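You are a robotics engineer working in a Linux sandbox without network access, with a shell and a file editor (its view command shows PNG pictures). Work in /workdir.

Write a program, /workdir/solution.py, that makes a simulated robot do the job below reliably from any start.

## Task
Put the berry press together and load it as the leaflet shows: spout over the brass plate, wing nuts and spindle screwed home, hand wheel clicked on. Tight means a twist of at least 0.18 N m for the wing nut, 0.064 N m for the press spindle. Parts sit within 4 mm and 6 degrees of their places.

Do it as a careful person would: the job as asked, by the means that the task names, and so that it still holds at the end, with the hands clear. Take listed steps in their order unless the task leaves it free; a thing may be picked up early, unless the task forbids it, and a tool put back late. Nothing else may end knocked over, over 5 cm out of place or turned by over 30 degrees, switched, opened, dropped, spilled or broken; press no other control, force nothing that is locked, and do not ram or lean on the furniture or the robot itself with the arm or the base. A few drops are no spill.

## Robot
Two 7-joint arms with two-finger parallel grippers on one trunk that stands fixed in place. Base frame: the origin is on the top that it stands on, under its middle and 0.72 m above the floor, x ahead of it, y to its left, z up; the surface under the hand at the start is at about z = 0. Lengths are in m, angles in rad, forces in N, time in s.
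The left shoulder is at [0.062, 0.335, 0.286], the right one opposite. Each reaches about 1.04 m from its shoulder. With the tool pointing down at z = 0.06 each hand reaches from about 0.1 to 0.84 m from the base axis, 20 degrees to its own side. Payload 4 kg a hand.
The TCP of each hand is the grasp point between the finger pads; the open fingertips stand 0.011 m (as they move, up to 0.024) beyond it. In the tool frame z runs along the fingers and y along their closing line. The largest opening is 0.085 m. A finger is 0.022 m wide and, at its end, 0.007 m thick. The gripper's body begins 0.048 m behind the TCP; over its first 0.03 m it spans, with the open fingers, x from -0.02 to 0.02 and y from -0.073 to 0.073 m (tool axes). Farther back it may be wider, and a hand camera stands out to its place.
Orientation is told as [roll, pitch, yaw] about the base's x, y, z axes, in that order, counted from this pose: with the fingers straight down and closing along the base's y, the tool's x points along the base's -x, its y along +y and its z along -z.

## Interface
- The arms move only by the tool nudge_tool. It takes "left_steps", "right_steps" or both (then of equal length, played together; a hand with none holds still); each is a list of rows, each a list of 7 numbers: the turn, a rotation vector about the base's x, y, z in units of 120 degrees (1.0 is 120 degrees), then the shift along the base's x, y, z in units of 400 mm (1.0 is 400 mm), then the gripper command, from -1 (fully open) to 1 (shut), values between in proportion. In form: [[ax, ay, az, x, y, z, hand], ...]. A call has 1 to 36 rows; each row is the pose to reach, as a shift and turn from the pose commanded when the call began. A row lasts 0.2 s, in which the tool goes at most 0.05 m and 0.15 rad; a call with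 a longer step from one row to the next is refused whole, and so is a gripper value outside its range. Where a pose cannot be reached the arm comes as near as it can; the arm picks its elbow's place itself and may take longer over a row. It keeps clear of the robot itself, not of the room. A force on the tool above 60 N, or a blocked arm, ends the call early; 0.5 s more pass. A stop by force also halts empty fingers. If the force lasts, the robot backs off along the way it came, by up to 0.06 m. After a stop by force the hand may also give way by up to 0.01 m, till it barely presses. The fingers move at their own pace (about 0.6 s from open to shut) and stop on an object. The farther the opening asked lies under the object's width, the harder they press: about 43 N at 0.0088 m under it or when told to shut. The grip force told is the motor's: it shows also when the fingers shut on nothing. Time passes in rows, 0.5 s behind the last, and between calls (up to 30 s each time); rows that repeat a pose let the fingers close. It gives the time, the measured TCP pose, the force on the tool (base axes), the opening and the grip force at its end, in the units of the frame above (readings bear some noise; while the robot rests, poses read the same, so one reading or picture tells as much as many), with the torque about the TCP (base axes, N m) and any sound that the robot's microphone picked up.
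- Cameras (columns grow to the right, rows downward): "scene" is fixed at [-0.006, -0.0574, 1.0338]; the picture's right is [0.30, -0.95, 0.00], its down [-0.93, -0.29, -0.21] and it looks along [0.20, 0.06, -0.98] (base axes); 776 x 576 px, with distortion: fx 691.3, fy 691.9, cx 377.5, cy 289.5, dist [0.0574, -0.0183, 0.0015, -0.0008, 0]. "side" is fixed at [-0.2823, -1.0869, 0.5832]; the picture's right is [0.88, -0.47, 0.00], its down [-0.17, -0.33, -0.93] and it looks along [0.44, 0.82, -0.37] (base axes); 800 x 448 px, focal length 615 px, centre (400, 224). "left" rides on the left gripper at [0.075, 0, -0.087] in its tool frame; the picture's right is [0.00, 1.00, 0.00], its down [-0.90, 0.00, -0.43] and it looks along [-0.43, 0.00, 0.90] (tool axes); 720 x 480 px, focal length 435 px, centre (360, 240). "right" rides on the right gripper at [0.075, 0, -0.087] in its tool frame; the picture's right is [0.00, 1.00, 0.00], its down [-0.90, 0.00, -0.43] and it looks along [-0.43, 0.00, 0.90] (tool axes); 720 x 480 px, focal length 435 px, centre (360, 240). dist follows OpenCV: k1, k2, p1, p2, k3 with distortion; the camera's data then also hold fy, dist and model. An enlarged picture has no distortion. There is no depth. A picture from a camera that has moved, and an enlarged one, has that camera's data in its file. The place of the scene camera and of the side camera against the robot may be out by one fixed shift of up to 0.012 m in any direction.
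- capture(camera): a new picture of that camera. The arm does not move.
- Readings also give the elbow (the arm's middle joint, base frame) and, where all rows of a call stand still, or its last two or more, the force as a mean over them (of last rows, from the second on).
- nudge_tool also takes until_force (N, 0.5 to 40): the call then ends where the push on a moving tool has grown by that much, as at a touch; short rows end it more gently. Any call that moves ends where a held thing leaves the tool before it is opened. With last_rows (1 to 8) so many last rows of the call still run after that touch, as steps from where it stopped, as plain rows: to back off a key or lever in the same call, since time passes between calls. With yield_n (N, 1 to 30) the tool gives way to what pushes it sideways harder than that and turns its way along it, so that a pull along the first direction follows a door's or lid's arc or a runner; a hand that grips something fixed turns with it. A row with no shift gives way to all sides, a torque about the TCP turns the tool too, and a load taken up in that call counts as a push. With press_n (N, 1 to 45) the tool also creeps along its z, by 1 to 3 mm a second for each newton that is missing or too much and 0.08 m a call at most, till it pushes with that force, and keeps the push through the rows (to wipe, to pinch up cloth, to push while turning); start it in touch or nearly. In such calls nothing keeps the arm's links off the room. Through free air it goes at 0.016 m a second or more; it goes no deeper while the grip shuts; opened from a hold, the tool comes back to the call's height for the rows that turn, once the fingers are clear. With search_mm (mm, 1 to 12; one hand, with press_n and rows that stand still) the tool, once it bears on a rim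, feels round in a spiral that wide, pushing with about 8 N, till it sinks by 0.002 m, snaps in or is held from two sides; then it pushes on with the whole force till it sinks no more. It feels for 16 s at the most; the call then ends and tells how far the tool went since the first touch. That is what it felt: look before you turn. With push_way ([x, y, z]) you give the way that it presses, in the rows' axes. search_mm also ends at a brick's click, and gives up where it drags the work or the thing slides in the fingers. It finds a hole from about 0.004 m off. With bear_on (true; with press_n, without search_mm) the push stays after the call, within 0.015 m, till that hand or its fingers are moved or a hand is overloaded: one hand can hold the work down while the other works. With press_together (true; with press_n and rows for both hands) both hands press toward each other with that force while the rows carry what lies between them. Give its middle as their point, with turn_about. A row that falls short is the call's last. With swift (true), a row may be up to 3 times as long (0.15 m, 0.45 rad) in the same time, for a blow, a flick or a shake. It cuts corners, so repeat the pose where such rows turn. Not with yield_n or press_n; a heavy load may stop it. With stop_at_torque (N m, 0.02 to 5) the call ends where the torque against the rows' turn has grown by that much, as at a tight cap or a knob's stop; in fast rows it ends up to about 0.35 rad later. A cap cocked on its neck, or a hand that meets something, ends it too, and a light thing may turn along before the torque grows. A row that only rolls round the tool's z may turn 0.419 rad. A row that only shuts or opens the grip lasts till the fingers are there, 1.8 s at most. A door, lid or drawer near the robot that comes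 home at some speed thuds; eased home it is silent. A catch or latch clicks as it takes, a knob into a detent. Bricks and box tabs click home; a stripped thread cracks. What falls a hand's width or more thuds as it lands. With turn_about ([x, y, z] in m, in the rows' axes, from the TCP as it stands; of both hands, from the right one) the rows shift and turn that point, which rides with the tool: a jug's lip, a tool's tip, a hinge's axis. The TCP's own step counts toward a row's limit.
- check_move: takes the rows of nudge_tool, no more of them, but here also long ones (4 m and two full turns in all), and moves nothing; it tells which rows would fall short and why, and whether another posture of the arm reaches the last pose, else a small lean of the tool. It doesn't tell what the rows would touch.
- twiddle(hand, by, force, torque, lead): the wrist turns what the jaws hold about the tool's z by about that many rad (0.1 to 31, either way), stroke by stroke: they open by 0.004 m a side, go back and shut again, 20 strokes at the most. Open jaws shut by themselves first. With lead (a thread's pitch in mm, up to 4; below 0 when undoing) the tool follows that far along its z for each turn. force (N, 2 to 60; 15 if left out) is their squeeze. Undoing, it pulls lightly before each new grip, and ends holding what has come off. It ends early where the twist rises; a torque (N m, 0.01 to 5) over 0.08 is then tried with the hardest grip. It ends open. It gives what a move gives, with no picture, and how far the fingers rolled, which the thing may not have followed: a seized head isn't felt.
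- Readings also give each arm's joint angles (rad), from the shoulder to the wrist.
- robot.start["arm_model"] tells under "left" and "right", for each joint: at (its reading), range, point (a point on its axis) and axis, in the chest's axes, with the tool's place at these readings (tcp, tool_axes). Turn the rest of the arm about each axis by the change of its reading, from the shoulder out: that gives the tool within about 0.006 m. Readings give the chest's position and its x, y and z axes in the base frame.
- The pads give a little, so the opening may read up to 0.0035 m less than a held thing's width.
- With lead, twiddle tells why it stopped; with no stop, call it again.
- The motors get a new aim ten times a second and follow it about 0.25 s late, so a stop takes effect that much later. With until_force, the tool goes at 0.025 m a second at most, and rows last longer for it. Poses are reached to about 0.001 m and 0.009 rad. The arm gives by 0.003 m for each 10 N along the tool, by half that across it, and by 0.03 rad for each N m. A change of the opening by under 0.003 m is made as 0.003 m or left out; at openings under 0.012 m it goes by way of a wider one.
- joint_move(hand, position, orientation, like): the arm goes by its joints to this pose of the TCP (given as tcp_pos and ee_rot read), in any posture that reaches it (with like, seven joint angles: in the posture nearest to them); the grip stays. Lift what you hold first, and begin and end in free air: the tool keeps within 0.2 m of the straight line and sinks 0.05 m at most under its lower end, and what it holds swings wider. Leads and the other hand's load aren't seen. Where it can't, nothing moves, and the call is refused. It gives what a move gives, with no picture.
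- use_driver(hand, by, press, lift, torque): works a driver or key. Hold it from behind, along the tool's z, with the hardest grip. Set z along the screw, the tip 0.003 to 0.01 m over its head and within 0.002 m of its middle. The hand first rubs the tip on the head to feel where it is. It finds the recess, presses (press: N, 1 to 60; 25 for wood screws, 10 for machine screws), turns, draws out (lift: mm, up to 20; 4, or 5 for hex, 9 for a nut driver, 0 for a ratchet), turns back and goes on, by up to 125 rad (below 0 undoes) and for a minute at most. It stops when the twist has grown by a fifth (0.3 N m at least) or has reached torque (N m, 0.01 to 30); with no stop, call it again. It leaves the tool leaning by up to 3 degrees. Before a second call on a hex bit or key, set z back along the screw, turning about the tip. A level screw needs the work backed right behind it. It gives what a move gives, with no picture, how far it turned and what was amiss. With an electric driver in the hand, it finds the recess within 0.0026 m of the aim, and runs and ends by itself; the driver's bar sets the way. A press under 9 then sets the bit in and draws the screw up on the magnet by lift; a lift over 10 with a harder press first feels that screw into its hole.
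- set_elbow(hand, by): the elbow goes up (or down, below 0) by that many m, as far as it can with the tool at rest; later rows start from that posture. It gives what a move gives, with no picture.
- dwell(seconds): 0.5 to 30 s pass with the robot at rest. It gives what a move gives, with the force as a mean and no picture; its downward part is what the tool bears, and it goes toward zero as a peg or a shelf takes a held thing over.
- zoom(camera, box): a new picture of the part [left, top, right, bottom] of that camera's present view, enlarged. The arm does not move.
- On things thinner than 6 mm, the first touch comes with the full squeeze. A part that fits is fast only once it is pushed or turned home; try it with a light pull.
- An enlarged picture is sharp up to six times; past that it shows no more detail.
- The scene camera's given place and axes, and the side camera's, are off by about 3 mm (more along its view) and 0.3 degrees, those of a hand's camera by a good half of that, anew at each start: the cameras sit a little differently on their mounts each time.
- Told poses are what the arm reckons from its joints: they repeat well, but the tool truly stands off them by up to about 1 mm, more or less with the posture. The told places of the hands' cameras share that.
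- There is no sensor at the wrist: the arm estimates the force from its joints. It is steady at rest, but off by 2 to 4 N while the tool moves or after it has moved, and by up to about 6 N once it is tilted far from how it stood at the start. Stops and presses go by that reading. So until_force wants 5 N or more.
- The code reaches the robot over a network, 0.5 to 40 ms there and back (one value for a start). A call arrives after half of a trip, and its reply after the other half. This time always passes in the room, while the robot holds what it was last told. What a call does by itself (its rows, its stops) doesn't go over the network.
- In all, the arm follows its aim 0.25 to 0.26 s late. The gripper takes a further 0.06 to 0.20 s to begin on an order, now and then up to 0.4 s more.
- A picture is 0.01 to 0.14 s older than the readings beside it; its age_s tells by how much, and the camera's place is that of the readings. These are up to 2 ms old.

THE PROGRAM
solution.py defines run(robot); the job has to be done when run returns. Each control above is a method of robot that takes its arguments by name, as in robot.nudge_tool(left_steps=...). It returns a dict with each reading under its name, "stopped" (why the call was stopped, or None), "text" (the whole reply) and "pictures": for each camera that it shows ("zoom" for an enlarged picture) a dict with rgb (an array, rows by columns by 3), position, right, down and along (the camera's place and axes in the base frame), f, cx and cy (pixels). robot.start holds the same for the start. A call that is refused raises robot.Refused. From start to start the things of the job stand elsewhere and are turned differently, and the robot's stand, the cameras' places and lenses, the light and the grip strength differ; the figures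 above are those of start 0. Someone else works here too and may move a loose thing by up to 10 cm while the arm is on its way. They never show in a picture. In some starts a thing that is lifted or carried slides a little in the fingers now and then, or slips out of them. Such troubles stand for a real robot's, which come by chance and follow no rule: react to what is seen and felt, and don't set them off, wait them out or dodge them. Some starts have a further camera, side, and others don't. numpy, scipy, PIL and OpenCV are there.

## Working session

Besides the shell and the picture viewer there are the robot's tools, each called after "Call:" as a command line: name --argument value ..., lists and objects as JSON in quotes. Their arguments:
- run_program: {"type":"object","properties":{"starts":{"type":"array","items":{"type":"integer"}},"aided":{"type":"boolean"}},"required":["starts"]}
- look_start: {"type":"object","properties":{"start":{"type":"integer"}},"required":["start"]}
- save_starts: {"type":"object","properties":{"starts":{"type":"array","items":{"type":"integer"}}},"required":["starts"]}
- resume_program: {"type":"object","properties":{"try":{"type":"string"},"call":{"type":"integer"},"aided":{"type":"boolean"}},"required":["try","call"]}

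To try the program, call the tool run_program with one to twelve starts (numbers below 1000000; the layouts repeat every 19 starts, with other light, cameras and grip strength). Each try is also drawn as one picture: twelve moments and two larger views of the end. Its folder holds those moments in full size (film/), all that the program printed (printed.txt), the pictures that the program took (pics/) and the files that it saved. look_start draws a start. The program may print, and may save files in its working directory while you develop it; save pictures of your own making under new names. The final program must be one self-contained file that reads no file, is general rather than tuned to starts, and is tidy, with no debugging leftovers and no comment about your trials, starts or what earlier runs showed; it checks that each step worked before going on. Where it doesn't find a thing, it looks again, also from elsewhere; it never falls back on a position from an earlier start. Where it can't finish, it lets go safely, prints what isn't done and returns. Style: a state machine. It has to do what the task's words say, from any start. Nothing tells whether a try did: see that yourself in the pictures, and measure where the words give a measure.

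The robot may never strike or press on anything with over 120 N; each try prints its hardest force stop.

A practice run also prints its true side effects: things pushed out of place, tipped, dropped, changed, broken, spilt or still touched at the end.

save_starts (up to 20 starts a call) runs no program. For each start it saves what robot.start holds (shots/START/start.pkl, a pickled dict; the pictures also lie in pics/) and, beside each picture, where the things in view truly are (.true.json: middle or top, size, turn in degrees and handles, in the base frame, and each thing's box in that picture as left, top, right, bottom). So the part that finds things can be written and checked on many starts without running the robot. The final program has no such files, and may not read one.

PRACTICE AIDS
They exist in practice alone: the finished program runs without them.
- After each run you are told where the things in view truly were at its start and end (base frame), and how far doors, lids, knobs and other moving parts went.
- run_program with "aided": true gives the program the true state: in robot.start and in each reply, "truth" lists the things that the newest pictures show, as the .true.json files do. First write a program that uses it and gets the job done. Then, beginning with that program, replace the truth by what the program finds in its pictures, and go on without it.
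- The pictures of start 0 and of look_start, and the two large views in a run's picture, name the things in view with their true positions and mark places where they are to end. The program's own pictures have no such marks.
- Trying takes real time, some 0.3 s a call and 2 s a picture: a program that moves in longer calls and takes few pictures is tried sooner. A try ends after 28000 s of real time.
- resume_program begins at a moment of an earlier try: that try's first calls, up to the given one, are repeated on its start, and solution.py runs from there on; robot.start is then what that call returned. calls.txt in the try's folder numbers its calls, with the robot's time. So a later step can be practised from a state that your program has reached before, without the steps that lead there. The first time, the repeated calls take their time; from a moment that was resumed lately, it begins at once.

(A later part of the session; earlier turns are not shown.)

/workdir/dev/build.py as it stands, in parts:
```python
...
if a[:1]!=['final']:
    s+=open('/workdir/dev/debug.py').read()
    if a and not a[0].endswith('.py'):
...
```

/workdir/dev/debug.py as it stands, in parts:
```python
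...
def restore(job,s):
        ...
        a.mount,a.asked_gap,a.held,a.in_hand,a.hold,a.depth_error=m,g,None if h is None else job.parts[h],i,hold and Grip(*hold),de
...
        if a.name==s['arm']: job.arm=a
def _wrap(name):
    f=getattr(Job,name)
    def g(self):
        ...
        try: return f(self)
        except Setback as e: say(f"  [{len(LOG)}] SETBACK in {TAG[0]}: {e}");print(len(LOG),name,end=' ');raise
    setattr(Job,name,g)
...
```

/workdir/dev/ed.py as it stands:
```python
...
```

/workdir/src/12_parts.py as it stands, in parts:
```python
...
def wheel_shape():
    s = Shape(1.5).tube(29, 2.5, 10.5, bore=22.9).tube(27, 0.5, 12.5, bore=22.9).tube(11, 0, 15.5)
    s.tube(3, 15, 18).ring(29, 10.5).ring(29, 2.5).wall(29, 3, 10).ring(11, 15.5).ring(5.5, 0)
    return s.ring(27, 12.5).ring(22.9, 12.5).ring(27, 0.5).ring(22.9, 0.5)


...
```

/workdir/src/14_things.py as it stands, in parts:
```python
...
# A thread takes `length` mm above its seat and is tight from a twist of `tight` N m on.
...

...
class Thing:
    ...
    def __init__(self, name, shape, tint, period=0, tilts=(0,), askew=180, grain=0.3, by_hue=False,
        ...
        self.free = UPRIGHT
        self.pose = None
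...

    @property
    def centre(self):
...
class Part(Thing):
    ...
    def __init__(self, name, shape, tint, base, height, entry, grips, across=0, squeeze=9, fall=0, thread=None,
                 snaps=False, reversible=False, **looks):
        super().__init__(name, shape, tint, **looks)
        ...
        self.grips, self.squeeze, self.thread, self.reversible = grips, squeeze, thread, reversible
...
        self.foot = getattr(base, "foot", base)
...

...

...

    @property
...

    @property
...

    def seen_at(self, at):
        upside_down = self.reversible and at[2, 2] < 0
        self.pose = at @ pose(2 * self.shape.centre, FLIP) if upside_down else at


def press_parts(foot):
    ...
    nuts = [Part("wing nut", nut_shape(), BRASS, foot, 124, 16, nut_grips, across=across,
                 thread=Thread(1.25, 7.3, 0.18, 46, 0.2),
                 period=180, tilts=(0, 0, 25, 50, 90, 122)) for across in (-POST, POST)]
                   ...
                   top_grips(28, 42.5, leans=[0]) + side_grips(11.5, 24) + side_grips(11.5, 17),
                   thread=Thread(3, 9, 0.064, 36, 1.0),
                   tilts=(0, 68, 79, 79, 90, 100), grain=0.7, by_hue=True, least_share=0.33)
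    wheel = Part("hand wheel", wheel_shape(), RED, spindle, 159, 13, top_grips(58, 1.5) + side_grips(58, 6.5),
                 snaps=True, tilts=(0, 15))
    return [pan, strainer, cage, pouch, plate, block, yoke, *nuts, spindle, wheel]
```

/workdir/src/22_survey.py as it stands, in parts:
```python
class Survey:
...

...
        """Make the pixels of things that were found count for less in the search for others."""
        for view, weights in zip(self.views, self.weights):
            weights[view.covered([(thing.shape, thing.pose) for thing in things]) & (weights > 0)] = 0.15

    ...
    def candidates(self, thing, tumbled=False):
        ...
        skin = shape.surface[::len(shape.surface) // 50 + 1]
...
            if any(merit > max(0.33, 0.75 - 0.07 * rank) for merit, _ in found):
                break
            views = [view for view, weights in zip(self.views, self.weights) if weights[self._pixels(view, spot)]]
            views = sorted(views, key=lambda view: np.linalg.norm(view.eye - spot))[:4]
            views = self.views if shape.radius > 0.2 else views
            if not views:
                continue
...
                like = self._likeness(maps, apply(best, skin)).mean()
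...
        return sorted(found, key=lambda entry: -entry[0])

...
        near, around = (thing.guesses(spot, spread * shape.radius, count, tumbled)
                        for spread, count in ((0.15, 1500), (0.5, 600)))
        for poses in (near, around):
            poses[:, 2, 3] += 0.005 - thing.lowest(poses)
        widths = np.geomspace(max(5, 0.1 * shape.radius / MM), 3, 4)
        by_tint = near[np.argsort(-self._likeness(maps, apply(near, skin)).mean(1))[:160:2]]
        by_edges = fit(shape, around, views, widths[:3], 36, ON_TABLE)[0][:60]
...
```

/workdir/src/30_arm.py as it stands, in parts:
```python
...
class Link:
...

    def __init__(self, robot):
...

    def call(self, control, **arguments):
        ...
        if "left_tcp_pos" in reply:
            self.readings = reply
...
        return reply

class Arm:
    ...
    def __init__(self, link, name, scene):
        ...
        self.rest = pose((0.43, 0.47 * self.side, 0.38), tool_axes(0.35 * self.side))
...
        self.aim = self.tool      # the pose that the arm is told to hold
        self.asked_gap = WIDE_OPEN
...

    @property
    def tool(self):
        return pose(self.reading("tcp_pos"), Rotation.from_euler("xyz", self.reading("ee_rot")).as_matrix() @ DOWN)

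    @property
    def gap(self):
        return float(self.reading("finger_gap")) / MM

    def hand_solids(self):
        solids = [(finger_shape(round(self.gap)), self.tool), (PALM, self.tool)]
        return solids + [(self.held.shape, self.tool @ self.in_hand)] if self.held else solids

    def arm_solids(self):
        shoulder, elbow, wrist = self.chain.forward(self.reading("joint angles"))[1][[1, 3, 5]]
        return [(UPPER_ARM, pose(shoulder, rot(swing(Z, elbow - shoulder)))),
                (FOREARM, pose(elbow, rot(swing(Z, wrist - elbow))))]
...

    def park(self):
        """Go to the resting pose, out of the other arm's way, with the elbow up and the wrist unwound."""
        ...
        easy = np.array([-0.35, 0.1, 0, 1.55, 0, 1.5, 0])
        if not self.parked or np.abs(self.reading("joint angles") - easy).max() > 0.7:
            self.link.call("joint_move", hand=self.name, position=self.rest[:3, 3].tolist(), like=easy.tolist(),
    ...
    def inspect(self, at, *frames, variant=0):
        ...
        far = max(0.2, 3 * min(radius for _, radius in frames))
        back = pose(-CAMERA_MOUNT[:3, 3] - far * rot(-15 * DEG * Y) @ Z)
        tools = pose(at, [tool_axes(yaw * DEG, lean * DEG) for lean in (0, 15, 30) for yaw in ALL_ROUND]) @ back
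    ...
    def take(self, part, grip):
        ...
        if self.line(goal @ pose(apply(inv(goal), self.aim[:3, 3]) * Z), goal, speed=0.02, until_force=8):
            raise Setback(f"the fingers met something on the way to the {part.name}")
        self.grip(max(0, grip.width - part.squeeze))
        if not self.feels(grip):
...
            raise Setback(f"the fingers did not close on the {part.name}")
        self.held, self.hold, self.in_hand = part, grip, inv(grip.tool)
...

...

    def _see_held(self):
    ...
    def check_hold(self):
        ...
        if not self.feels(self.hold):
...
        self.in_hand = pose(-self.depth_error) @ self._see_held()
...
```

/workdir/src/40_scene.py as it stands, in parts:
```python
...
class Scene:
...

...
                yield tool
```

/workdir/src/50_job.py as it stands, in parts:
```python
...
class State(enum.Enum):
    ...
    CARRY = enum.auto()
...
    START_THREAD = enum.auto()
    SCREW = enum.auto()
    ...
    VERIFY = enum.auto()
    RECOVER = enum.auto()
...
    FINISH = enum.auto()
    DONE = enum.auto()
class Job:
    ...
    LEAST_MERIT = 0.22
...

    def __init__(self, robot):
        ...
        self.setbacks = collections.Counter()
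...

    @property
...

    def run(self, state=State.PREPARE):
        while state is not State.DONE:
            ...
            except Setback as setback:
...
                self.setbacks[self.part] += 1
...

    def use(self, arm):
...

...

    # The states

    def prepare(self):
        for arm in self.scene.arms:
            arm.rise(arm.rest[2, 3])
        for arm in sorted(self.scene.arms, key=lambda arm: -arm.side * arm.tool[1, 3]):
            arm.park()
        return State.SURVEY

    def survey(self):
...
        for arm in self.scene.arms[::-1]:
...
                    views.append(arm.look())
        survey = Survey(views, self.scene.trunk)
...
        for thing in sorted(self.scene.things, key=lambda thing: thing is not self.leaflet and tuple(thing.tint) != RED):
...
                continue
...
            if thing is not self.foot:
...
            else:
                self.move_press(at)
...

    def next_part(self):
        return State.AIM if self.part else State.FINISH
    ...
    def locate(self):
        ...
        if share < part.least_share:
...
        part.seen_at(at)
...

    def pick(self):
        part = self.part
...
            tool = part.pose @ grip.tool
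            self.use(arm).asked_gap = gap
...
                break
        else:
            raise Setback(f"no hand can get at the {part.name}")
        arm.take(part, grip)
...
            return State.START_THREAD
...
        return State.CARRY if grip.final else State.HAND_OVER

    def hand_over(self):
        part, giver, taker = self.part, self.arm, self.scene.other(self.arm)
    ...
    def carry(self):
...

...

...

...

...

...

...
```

View /workdir/view/a.png

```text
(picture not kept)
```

```bash
cd /workdir && cp -r src /tmp/src_bak1 && python - <<'E'
def sub(p,a,b):
    s=open(p).read(); assert s.count(a)==1,(p,a,s.count(a)); open(p,'w').write(s.replace(a,b))
def cut(p,a,b,new):
    s=open(p).read(); i=s.index(a); j=s.index(b,i) if b else len(s); open(p,'w').write(s[:i]+new+s[j:])
open('dev/ed.py','w').write('''def sub(p,a,b):
    p='/workdir/'+p;s=open(p).read(); assert s.count(a)==1,(p,a,s.count(a)); open(p,'w').write(s.replace(a,b))
def cut(p,a,b,new):
    p='/workdir/'+p;s=open(p).read(); i=s.index(a); j=s.index(b,i) if b else len(s); open(p,'w').write(s[:i]+new+s[j:])
''')
cut('src/00_head.py','def attitudes',None,'')
sub('src/12_parts.py',".tube(11, 0, 15.5)\n    s.ring(29, 10.5)",".tube(11, 0, 15.5)\n    s.tube(3, 15, 18).ring(29, 10.5)")
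p='src/14_things.py'
sub(p,'''# The fingers clear the part's head all round at an opening of `span` mm.
Thread = collections.namedtuple("Thread", "pitch length tight span")''','''# The fingers clear the part's head all round at an opening of `span` mm, and tighten it in turns of `nip` rad.
Thread = collections.namedtuple("Thread", "pitch length tight span nip")''')
sub(p,'Thread(1.25, 7.3, 0.18, 46)','Thread(1.25, 7.3, 0.18, 46, 0.2)')
sub(p,'Thread(3, 9, 0.064, 36)','Thread(3, 9, 0.064, 36, 1.0)')
sub(p,'''spindle, 158.7, 13, top_grips(58, 1.5) + side_grips(58, 6.5),
                 tilts''','''spindle, 159, 13, top_grips(58, 1.5) + side_grips(58, 6.5),
                 snaps=True, tilts''')
sub(p,'reversible=False, **looks','snaps=False, reversible=False, **looks')
sub(p,'self.fall, self.free = fall * MM, ANY_WAY','self.fall, self.snaps, self.free = fall * MM, snaps, ANY_WAY')
sub(p,'''        self.pose = None

''','''        self.pose = None
        self.missed_at = []       # where it was looked for in vain

''')
sub(p,'''    def seen_at(self, at):
''','''    def misfit(self):
        """How far it lies beside and above its place, and by what angle it is off."""
        off = inv(self.seat) @ self.pose
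        shift = apply(off, self.shape.centre) - self.shape.centre
        folds = 360 // self.period if self.period and not self.thread else 0
        askew = wrap(folds * heading(off[:3, 0])) / max(folds, 1)
        return np.hypot(*shift[:2]), shift[2], 0 if self.shape.rounded else np.hypot(angle(off[:3, 2], Z), askew)

    @property
    def seated(self):
        beside, above, askew = self.misfit()
        return np.hypot(beside, above) < 3.2 * MM and askew < 5 * DEG

    @property
    def on_thread(self):
        beside, above, askew = self.misfit()
        return bool(self.thread) and beside < 2.5 * MM and abs(above) < (self.thread.length + 2) * MM and askew < 7 * DEG

    def seen_at(self, at):
''')

p='src/30_arm.py'
sub(p,'''        self.robot, self.readings = robot, robot.start
''','''        self.robot, self.readings, self.heard = robot, robot.start, ""
''')
sub(p,'"""The line to the robot, with the newest readings."""','"""The line to the robot, with the newest readings and the sounds that were picked up."""')
sub(p,'''            self.readings = reply
''','''            self.readings = reply
        self.heard += str(reply.get("heard") or "")
''')
cut(p,'    def park(self):','        easy = ','''    @property
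    def parked(self):
        return np.abs(self.tool - self.rest).max() < 0.02

    def withdraw(self):
        """Let go of whatever the fingers press on, and draw them straight back."""
        if self.reading("gripper_force") > 5:
            self.release(min(WIDE_OPEN, self.gap + SLACK))
        self.line(self.aim @ pose(-0.04 * Z))

    def park(self):
        """Go to the resting pose, out of the other arm's way, with the elbow up and the wrist unwound."""
        if not self.parked and not self.go(self.rest):
            self.rise(self.rest[2, 3])
''')
sub(p,'if away() or np.abs','if not self.parked or np.abs')
sub(p,'rot(-(7 if self.held else 15) * DEG * Y)','rot(-15 * DEG * Y)')
sub(p,'''            self.line(self.aim @ pose(-0.03 * Z))
            raise Setback(f"the fingers met''','''            raise Setback(f"the fingers met''')
sub(p,'''            self.grip(min(WIDE_OPEN, grip.width + 12))
            self.line(self.aim @ pose(-0.03 * Z))
''','''            self.grip(min(WIDE_OPEN, max(grip.width, self.gap) + SLACK))
''')
sub(p,'''            self.release(WIDE_OPEN)
            raise Lost(f"the {part.name} is no longer in the fingers")''','''            raise Setback(f"the {part.name} no longer sits in the fingers")''')
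sub(p,'''    def feels(self, grip):
        """Whether the fingers have stopped on something as wide as the grip."""
        return self.gap > self.asked_gap + 0.6 and abs(self.gap - grip.width + 1) < 4.5
''','''    def feels(self, grip=None):
        """Whether the fingers have stopped on something, and on something as wide as the grip if one is given."""
        return self.gap > self.asked_gap + 0.6 and (grip is None or abs(self.gap - grip.width + 1) < 4.5)
''')

p='src/22_survey.py'
cut(p,'        for rank, spot in enumerate',None,'''        spots = list(self.GRID[peaks][np.argsort(-blobs[peaks])[:14]])
        known = thing.pose is not None
        for rank, spot in enumerate([thing.centre, *spots] if known else spots, -known):
            if any(merit > max(0.33, 0.75 - 0.07 * rank) for merit, _ in found):
                break
            views = [view for view, weights in zip(self.views, self.weights) if weights[self._pixels(view, spot)]]
            views = sorted(views, key=lambda view: np.linalg.norm(view.eye - spot))[:4]
            views = self.views if shape.radius > 0.2 else views
            if not views:
                continue
            for starts in [thing.pose[None]] if rank < 0 else self._starts(thing, spot, views, maps, skin, tumbled):
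                best, share = refine(thing, starts, views, free=thing.free)
                afloat = 0 if rank < 0 else max(0, abs(thing.lowest(best) - 0.005) - 0.008) / 0.015
                like = self._likeness(maps, apply(best, skin)).mean()
                misses = sum(np.linalg.norm(apply(best, shape.centre) - at) < 0.012 for at in thing.missed_at)
                found.append((share * (1.3 + like) * len(views) / (len(views) + 1) / (1 + afloat + 0.4 * misses), best))
        return sorted(found, key=lambda entry: -entry[0])

    def _starts(self, thing, spot, views, maps, skin, tumbled):
        """Two sets of rough poses near the spot: those that suit the tint, and those that suit the edges."""
        shape = thing.shape
        near, around = (thing.guesses(spot, spread * shape.radius, count, tumbled)
                        for spread, count in ((0.15, 1500), (0.5, 600)))
        for poses in (near, around):
            poses[:, 2, 3] += 0.005 - thing.lowest(poses)
        widths = np.geomspace(max(5, 0.1 * shape.radius / MM), 3, 4)
        by_tint = near[np.argsort(-self._likeness(maps, apply(near, skin)).mean(1))[:160:2]]
        by_edges = fit(shape, around, views, widths[:3], 36, ON_TABLE)[0][:60]
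        return [fit(shape, poses, views, widths, 60, ON_TABLE)[0] for poses in (by_tint, by_edges)]


''')

p='src/50_job.py'
sub(p,'''    RECOVER = enum.auto()
''','''    RECOVER = enum.auto()
    PUT_DOWN = enum.auto()
''')
sub(p,'MOST_SETBACKS = 3','MOST_SETBACKS = 5')
sub(p,'''        self.trouble = None
''','''        self.lost = True          # whether the table has to be surveyed
''')
sub(p,'''                self.trouble = setback
                self.setbacks[self.part] += 1
                state = State.RECOVER if self.setbacks[self.part] < self.MOST_SETBACKS else State.FINISH
''','''                print(f"Setback: {setback}.")
                self.lost |= isinstance(setback, Lost)
                self.setbacks[self.part] += 1
                state = State.RECOVER if self.setbacks[self.part] < self.MOST_SETBACKS + 3 else State.FINISH
''')
cut(p,'    # The states','    def next_part','''    def check_press(self):
        """Make sure, from where the hand is, that the foot still stands where it was measured."""
        foot = self.foot
        view = self.arm.look().behind(self.arm.hand_solids()[2:] + self.scene.solids([foot]))
        at, share = refine(foot, foot.pose[None], [view], 3, ON_TABLE)
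        if share < 0.25 or np.linalg.norm((at - foot.pose)[:3, 3]) > 4 * MM:
            raise Setback("the press seems to have been moved")

    # The states

    def prepare(self):
        for arm in self.scene.arms:
            arm.rise(arm.rest[2, 3])
        for arm in sorted(self.scene.arms, key=lambda arm: -arm.side * arm.tool[1, 3]):
            arm.park()
        return State.SURVEY

    def survey(self):
        """Look over the table from high up, each time from other places, and find everything on it."""
        views, attempt = [], sum(self.setbacks.values())
        jitter = np.random.default_rng(attempt).uniform(-0.04, 0.04, (len(self.STATIONS), 3)) * bool(attempt)
        for arm in self.scene.arms[::-1]:
            self.use(arm).grip(WIDE_OPEN)
            for (x, y, lean), shift in zip(self.STATIONS, jitter):
                arm.calibrated = arm.calibrated or arm.calibrate()
                eye = pose(shift + (x, y * arm.side, 0.52), tool_axes(0, -lean * DEG))
                if arm.go(eye @ pose(-CAMERA_MOUNT[:3, 3])):
                    views.append(arm.look())
        survey = Survey(views, self.scene.trunk)
        fitted = [part for part in self.parts if part.fitted]
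        for thing in sorted(self.scene.things, key=lambda thing: thing is not self.leaflet and tuple(thing.tint) != RED):
            if thing in fitted:
                continue
            candidates = survey.candidates(thing, tumbled=bool(attempt) and thing is self.part)
            at = next((at for merit, at in candidates if merit > self.LEAST_MERIT), None)
            if thing is not self.foot:
                thing.pose = at
            elif at is None:
                raise Lost("the press foot is not to be seen")
            else:
                self.move_press(at)
                survey.bound(thing.centre, 0.66 if attempt else 0.56)
            if at is not None:
                survey.explain([thing, *fitted] if thing is self.foot else [thing])
        self.aimed, self.lost = None, False
        return State.NEXT_PART

''')
sub('src/22_survey.py','''    def explain(self, thing):
        """Make the pixels of a thing that was found count''','''    def explain(self, things):
        """Make the pixels of things that were found count''')
sub('src/22_survey.py','view.covered([(thing.shape, thing.pose)])','view.covered([(thing.shape, thing.pose) for thing in things])')
sub('src/30_arm.py','''        self.mount = CAMERA_MOUNT
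''','''        self.mount, self.calibrated = CAMERA_MOUNT, False
''')
sub(p,'''            raise Lost(f"the {part.name} is no longer where it was seen")
        part.seen_at(at)
        return State.PICK
''','''            part.missed_at.append(part.centre)
            raise Lost(f"the {part.name} is not where it was seen")
        part.seen_at(at)
        return State.VERIFY if part.seated and not part.thread else State.PICK
''')
cut(p,'    def pick(self):','    def hand_over','''    def pick(self):
        part = self.part
        on_thread = part.on_thread
        for arm, grip, gap in itertools.islice(self.scene.pickups(part), 24):
            tool = part.pose @ grip.tool
            self.use(arm).asked_gap = gap
            onward = tool @ stroke(FIRST_STROKE) if on_thread else [pose(0.03 * Z) @ tool]
            if (grip.final or not on_thread) and arm.go(tool @ standoff(part, grip), [tool, *onward]):
                break
        else:
            raise Setback(f"no hand can get at the {part.name}")
        arm.take(part, grip)
        if on_thread:
            return State.START_THREAD
        if arm.line(pose(0.025 * Z) @ arm.aim, speed=0.025, until_force=10):
            arm.line(tool, speed=0.025, until_force=10)
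            arm.release(gap)
            raise Setback(f"the {part.name} did not come up with the hand")
        self.link.heard = ""
        return State.CARRY if grip.final else State.HAND_OVER

''')
sub(p,'''        for _ in range(4):
            slid''','''        arm.check_hold()
        self.check_press()
        for _ in range(4):
            slid''')
cut(p,'        arm.check_hold()\n        self.check_press()','    def goal','''        for _ in range(4):
            slid = arm.check_hold()
            arm.line(lift @ self.goal(), speed=0.05)
            if slid < 1.5 * MM:
                self.check_press()
                return State.LOWER
        raise Setback(f"the {part.name} keeps sliding in the fingers")

''')
sub(p,'    SET_IN = enum.auto()\n','    LOWER = enum.auto()\n    LET_GO = enum.auto()\n')
cut(p,'    def lower(self, rest):','        lift = ','''    def lower(self):
        """Lower the held part till it bears; where it catches on the way, try just beside."""
        part, arm = self.part, self.arm
        rest = part.thread.length * MM if part.thread else 1.5 * MM * part.snaps
''')
sub(p,'''3.5 * MM:
                return
''','''3.5 * MM:
                return State.START_THREAD if part.thread else State.LET_GO
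''')
sub(p,'''    def set_in(self):
        part, arm = self.part, self.arm
        self.lower(0)
''','''    def let_go(self):
        part, arm = self.part, self.arm
''')
sub(p,'''        self.lower(part.thread.length * MM)
''','')
cut(p,'        for _ in range(int(3 * thread.length',None,'''        nips = proofs = 0
        for _ in range(int(3 * thread.length / thread.pitch) + 12):
            back = (wings + FIRST_STROKE) % np.pi - FIRST_STROKE if part.period else -FIRST_STROKE
            back = roll if nips and roll < -thread.nip else back
            arm.run(rolled(back, 0.4))
            roll = back
            arm.grip(0)
            to = back + thread.nip if nips else 0
            way = rolled(to, 0.4 if height > lowest + 1.5 * thread.pitch * MM else 0.2, thread.pitch)
            stopped = arm.run(way[1:], **({} if nips else {"stop_at_torque": 0.5}))
            roll = wrap(rotvec(inv(end) @ arm.tool)[2] + FIRST_STROKE / 2) - FIRST_STROKE / 2
            height, wings = np.interp(roll, (back, to), way[[0, -1], 2, 3]), roll
            torque = arm.reading("torque")[2]
            arm.grip(thread.span)
            tight = torque - arm.reading("torque")[2] > thread.tight + self.TWIST_MARGIN
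            nips = 4 if stopped or tight else max(0, nips - 1)
            proofs = proofs + tight if nips else 0
            if proofs == 2:
                part.pose = part.seat @ turn(heading((inv(part.seat) @ arm.tool @ inv(arm.hold.tool))[:3, 0]) * Z)
                arm.line(pose(0.04 * Z) @ arm.aim)
                return State.VERIFY
        raise Setback(f"the {part.name} does not get tight")

    def click_on(self):
        """Press on the dome with the shut fingertips, harder and harder, till it is heard to snap."""
        part, arm = self.part, self.arm
        top = apply(part.pose, part.shape.corners[:, 2].max() * Z)
        tools = pose(top, [tool_axes(yaw * DEG) for yaw in ALL_ROUND]) @ pose(-finger_reach(0) * MM * Z)
        tools = tools[np.argsort(arm.chain.strain(tools) + 0.1 * np.linalg.norm(rotvec(inv(arm.tool) @ tools), axis=1))]
        arm.grip(0)
        if not any(arm.go(pose(HOVER * Z) @ tool, [tool]) for tool in tools[:8]):
            raise Setback(f"the {arm.name} hand cannot get at the {part.name}")
        if not arm.line(arm.aim @ pose((HOVER + 0.006) * Z), speed=0.008, until_force=6):
            raise Setback(f"the fingertips do not meet the {part.name}")
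        for force in (16, 24, 32, 39, 45, 45):
            arm.run([arm.aim] * 10, press_n=force)
            if self.snapped:
                arm.line(arm.aim @ pose(-0.03 * Z))
                return State.VERIFY
        raise Setback(f"the {part.name} does not click on")

    def verify(self):
        part = self.part
        self.arm.asked_gap = WIDE_OPEN
        if not self.measure_press(part):
            raise Setback(f"the {part.name} is not to be seen in its place")
        if not part.seated:
            raise Setback(f"the {part.name} does not sit right")
        if part.snaps and not self.snapped:
            return State.CLICK_ON
        part.fitted = True
        return State.NEXT_PART

    def recover(self):
        """Get both hands empty and out of the way, then begin the step anew."""
        self.aimed = None
        for arm in sorted(self.scene.arms, key=lambda arm: bool(arm.held)):
            if arm.held and arm.feels():
                self.arm = arm
                return State.PUT_DOWN
            if arm.held:
                arm.release(WIDE_OPEN if arm.tool[2, 3] > 0.2 else arm.gap)
                self.part.pose, self.lost = None, True
            if not arm.parked:
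                arm.withdraw()
                arm.park()
        if self.setbacks[self.part] >= self.MOST_SETBACKS:
            return State.FINISH
        return State.SURVEY if self.lost else State.NEXT_PART

    def put_down(self):
        arm = self.arm
        if not any(arm.go(tool, [pose(-0.035 * Z) @ tool]) for tool in itertools.islice(self.scene.restings(arm), 12)):
            arm.park()
            raise Setback(f"the {arm.name} arm finds no place for the {arm.held.name}")
        arm.line(pose(-0.035 * Z) @ arm.aim, speed=0.015, until_force=6)
        arm.release(min(WIDE_OPEN, arm.gap + SLACK))
        return State.RECOVER

    def finish(self):
        left = [part.name for part in self.parts if not part.fitted]
        print(f"Not done: {', '.join(left)}." if left else "The press is together and loaded.")
        return State.DONE


def run(robot):
    Job(robot).run()
''')
sub(p,'''    def run(self, state=''','''    @property
    def snapped(self):
        """Whether the part that was picked up last has been heard to click."""
        return "snap" in self.link.heard or "click" in self.link.heard

    def run(self, state=''')
p='src/40_scene.py'
s=open(p).read().rstrip('\n')+'''

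    def restings(self, arm):
        """Yield tool poses at which the held part hangs just above a free spot of the table, the best first."""
        part, points = arm.held, arm.body_points()[::5]
        up = (arm.tool @ arm.in_hand)[:3, 2] if arm.hold.final else -arm.tool[:3, 2]
        axes = rot(np.outer(np.arange(0, 360, 45) * DEG, Z)) @ rot(swing(up, Z)) @ arm.tool[:3, :3]
        spots = np.array(list(itertools.product(np.arange(0.2, 0.5, 0.04), np.arange(-0.4, 0.41, 0.04), [0])))
        tools = pose(spots[:, None] + part.foot.pose[1, 3] * Y, axes).reshape(-1, 4, 4)
        tools[:, 2, 3] = 0.03 - apply(tools[0], points)[:, 2].min()
        costs = (arm.chain.strain(tools) + 2 * np.linalg.norm(tools[:, :3, 3] - arm.tool[:3, 3], axis=1)
                 + (np.linalg.norm(tools[:, :2, 3] - part.foot.pose[:2, 3], axis=1) < 0.19))
        for tool in tools[np.argsort(costs)[:np.isfinite(costs).sum()]]:
            if self.room(arm, pose(0.02 * compass(np.arange(4) * 90 * DEG)) @ tool, points).min() > 0.017:
                yield tool


'''
open(p,'w').write(s)
sub('dev/debug.py',"        if a.name==s['arm']: job.arm=a\n","        a.calibrated=True;job.lost=False\n        if a.name==s['arm']: job.arm=a\n")
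sub('dev/debug.py',"say(f\"  [{len(LOG)}] SETBACK in {TAG[0]}: {e}\",loud=True);raise","say(f\"  [{len(LOG)}] SETBACK in {TAG[0]}: {e}\");print(len(LOG),name,end=' ');raise")
E
grep -n "explain" dev/*.py; python dev/build.py
```

```text
dev/t8.py:15:        t0=time.time();c=S.candidates(th);th.pose=c[0][1];S.explain(th)
```

```bash
cd /workdir && sed -i 's/S.explain(th)/S.explain([th])/' dev/t8.py && sed -i 's/^    MOST_SETBACKS = 5/    MOST_SETBACKS = 5\n    TWIST_MARGIN = 0.1        # N m that a reading of the twist has to lie above what counts as tight/' src/50_job.py && python dev/build.py && python -m pyflakes solution.py 2>&1 | head
```

```text
python3.13: No module named pyflakes
```

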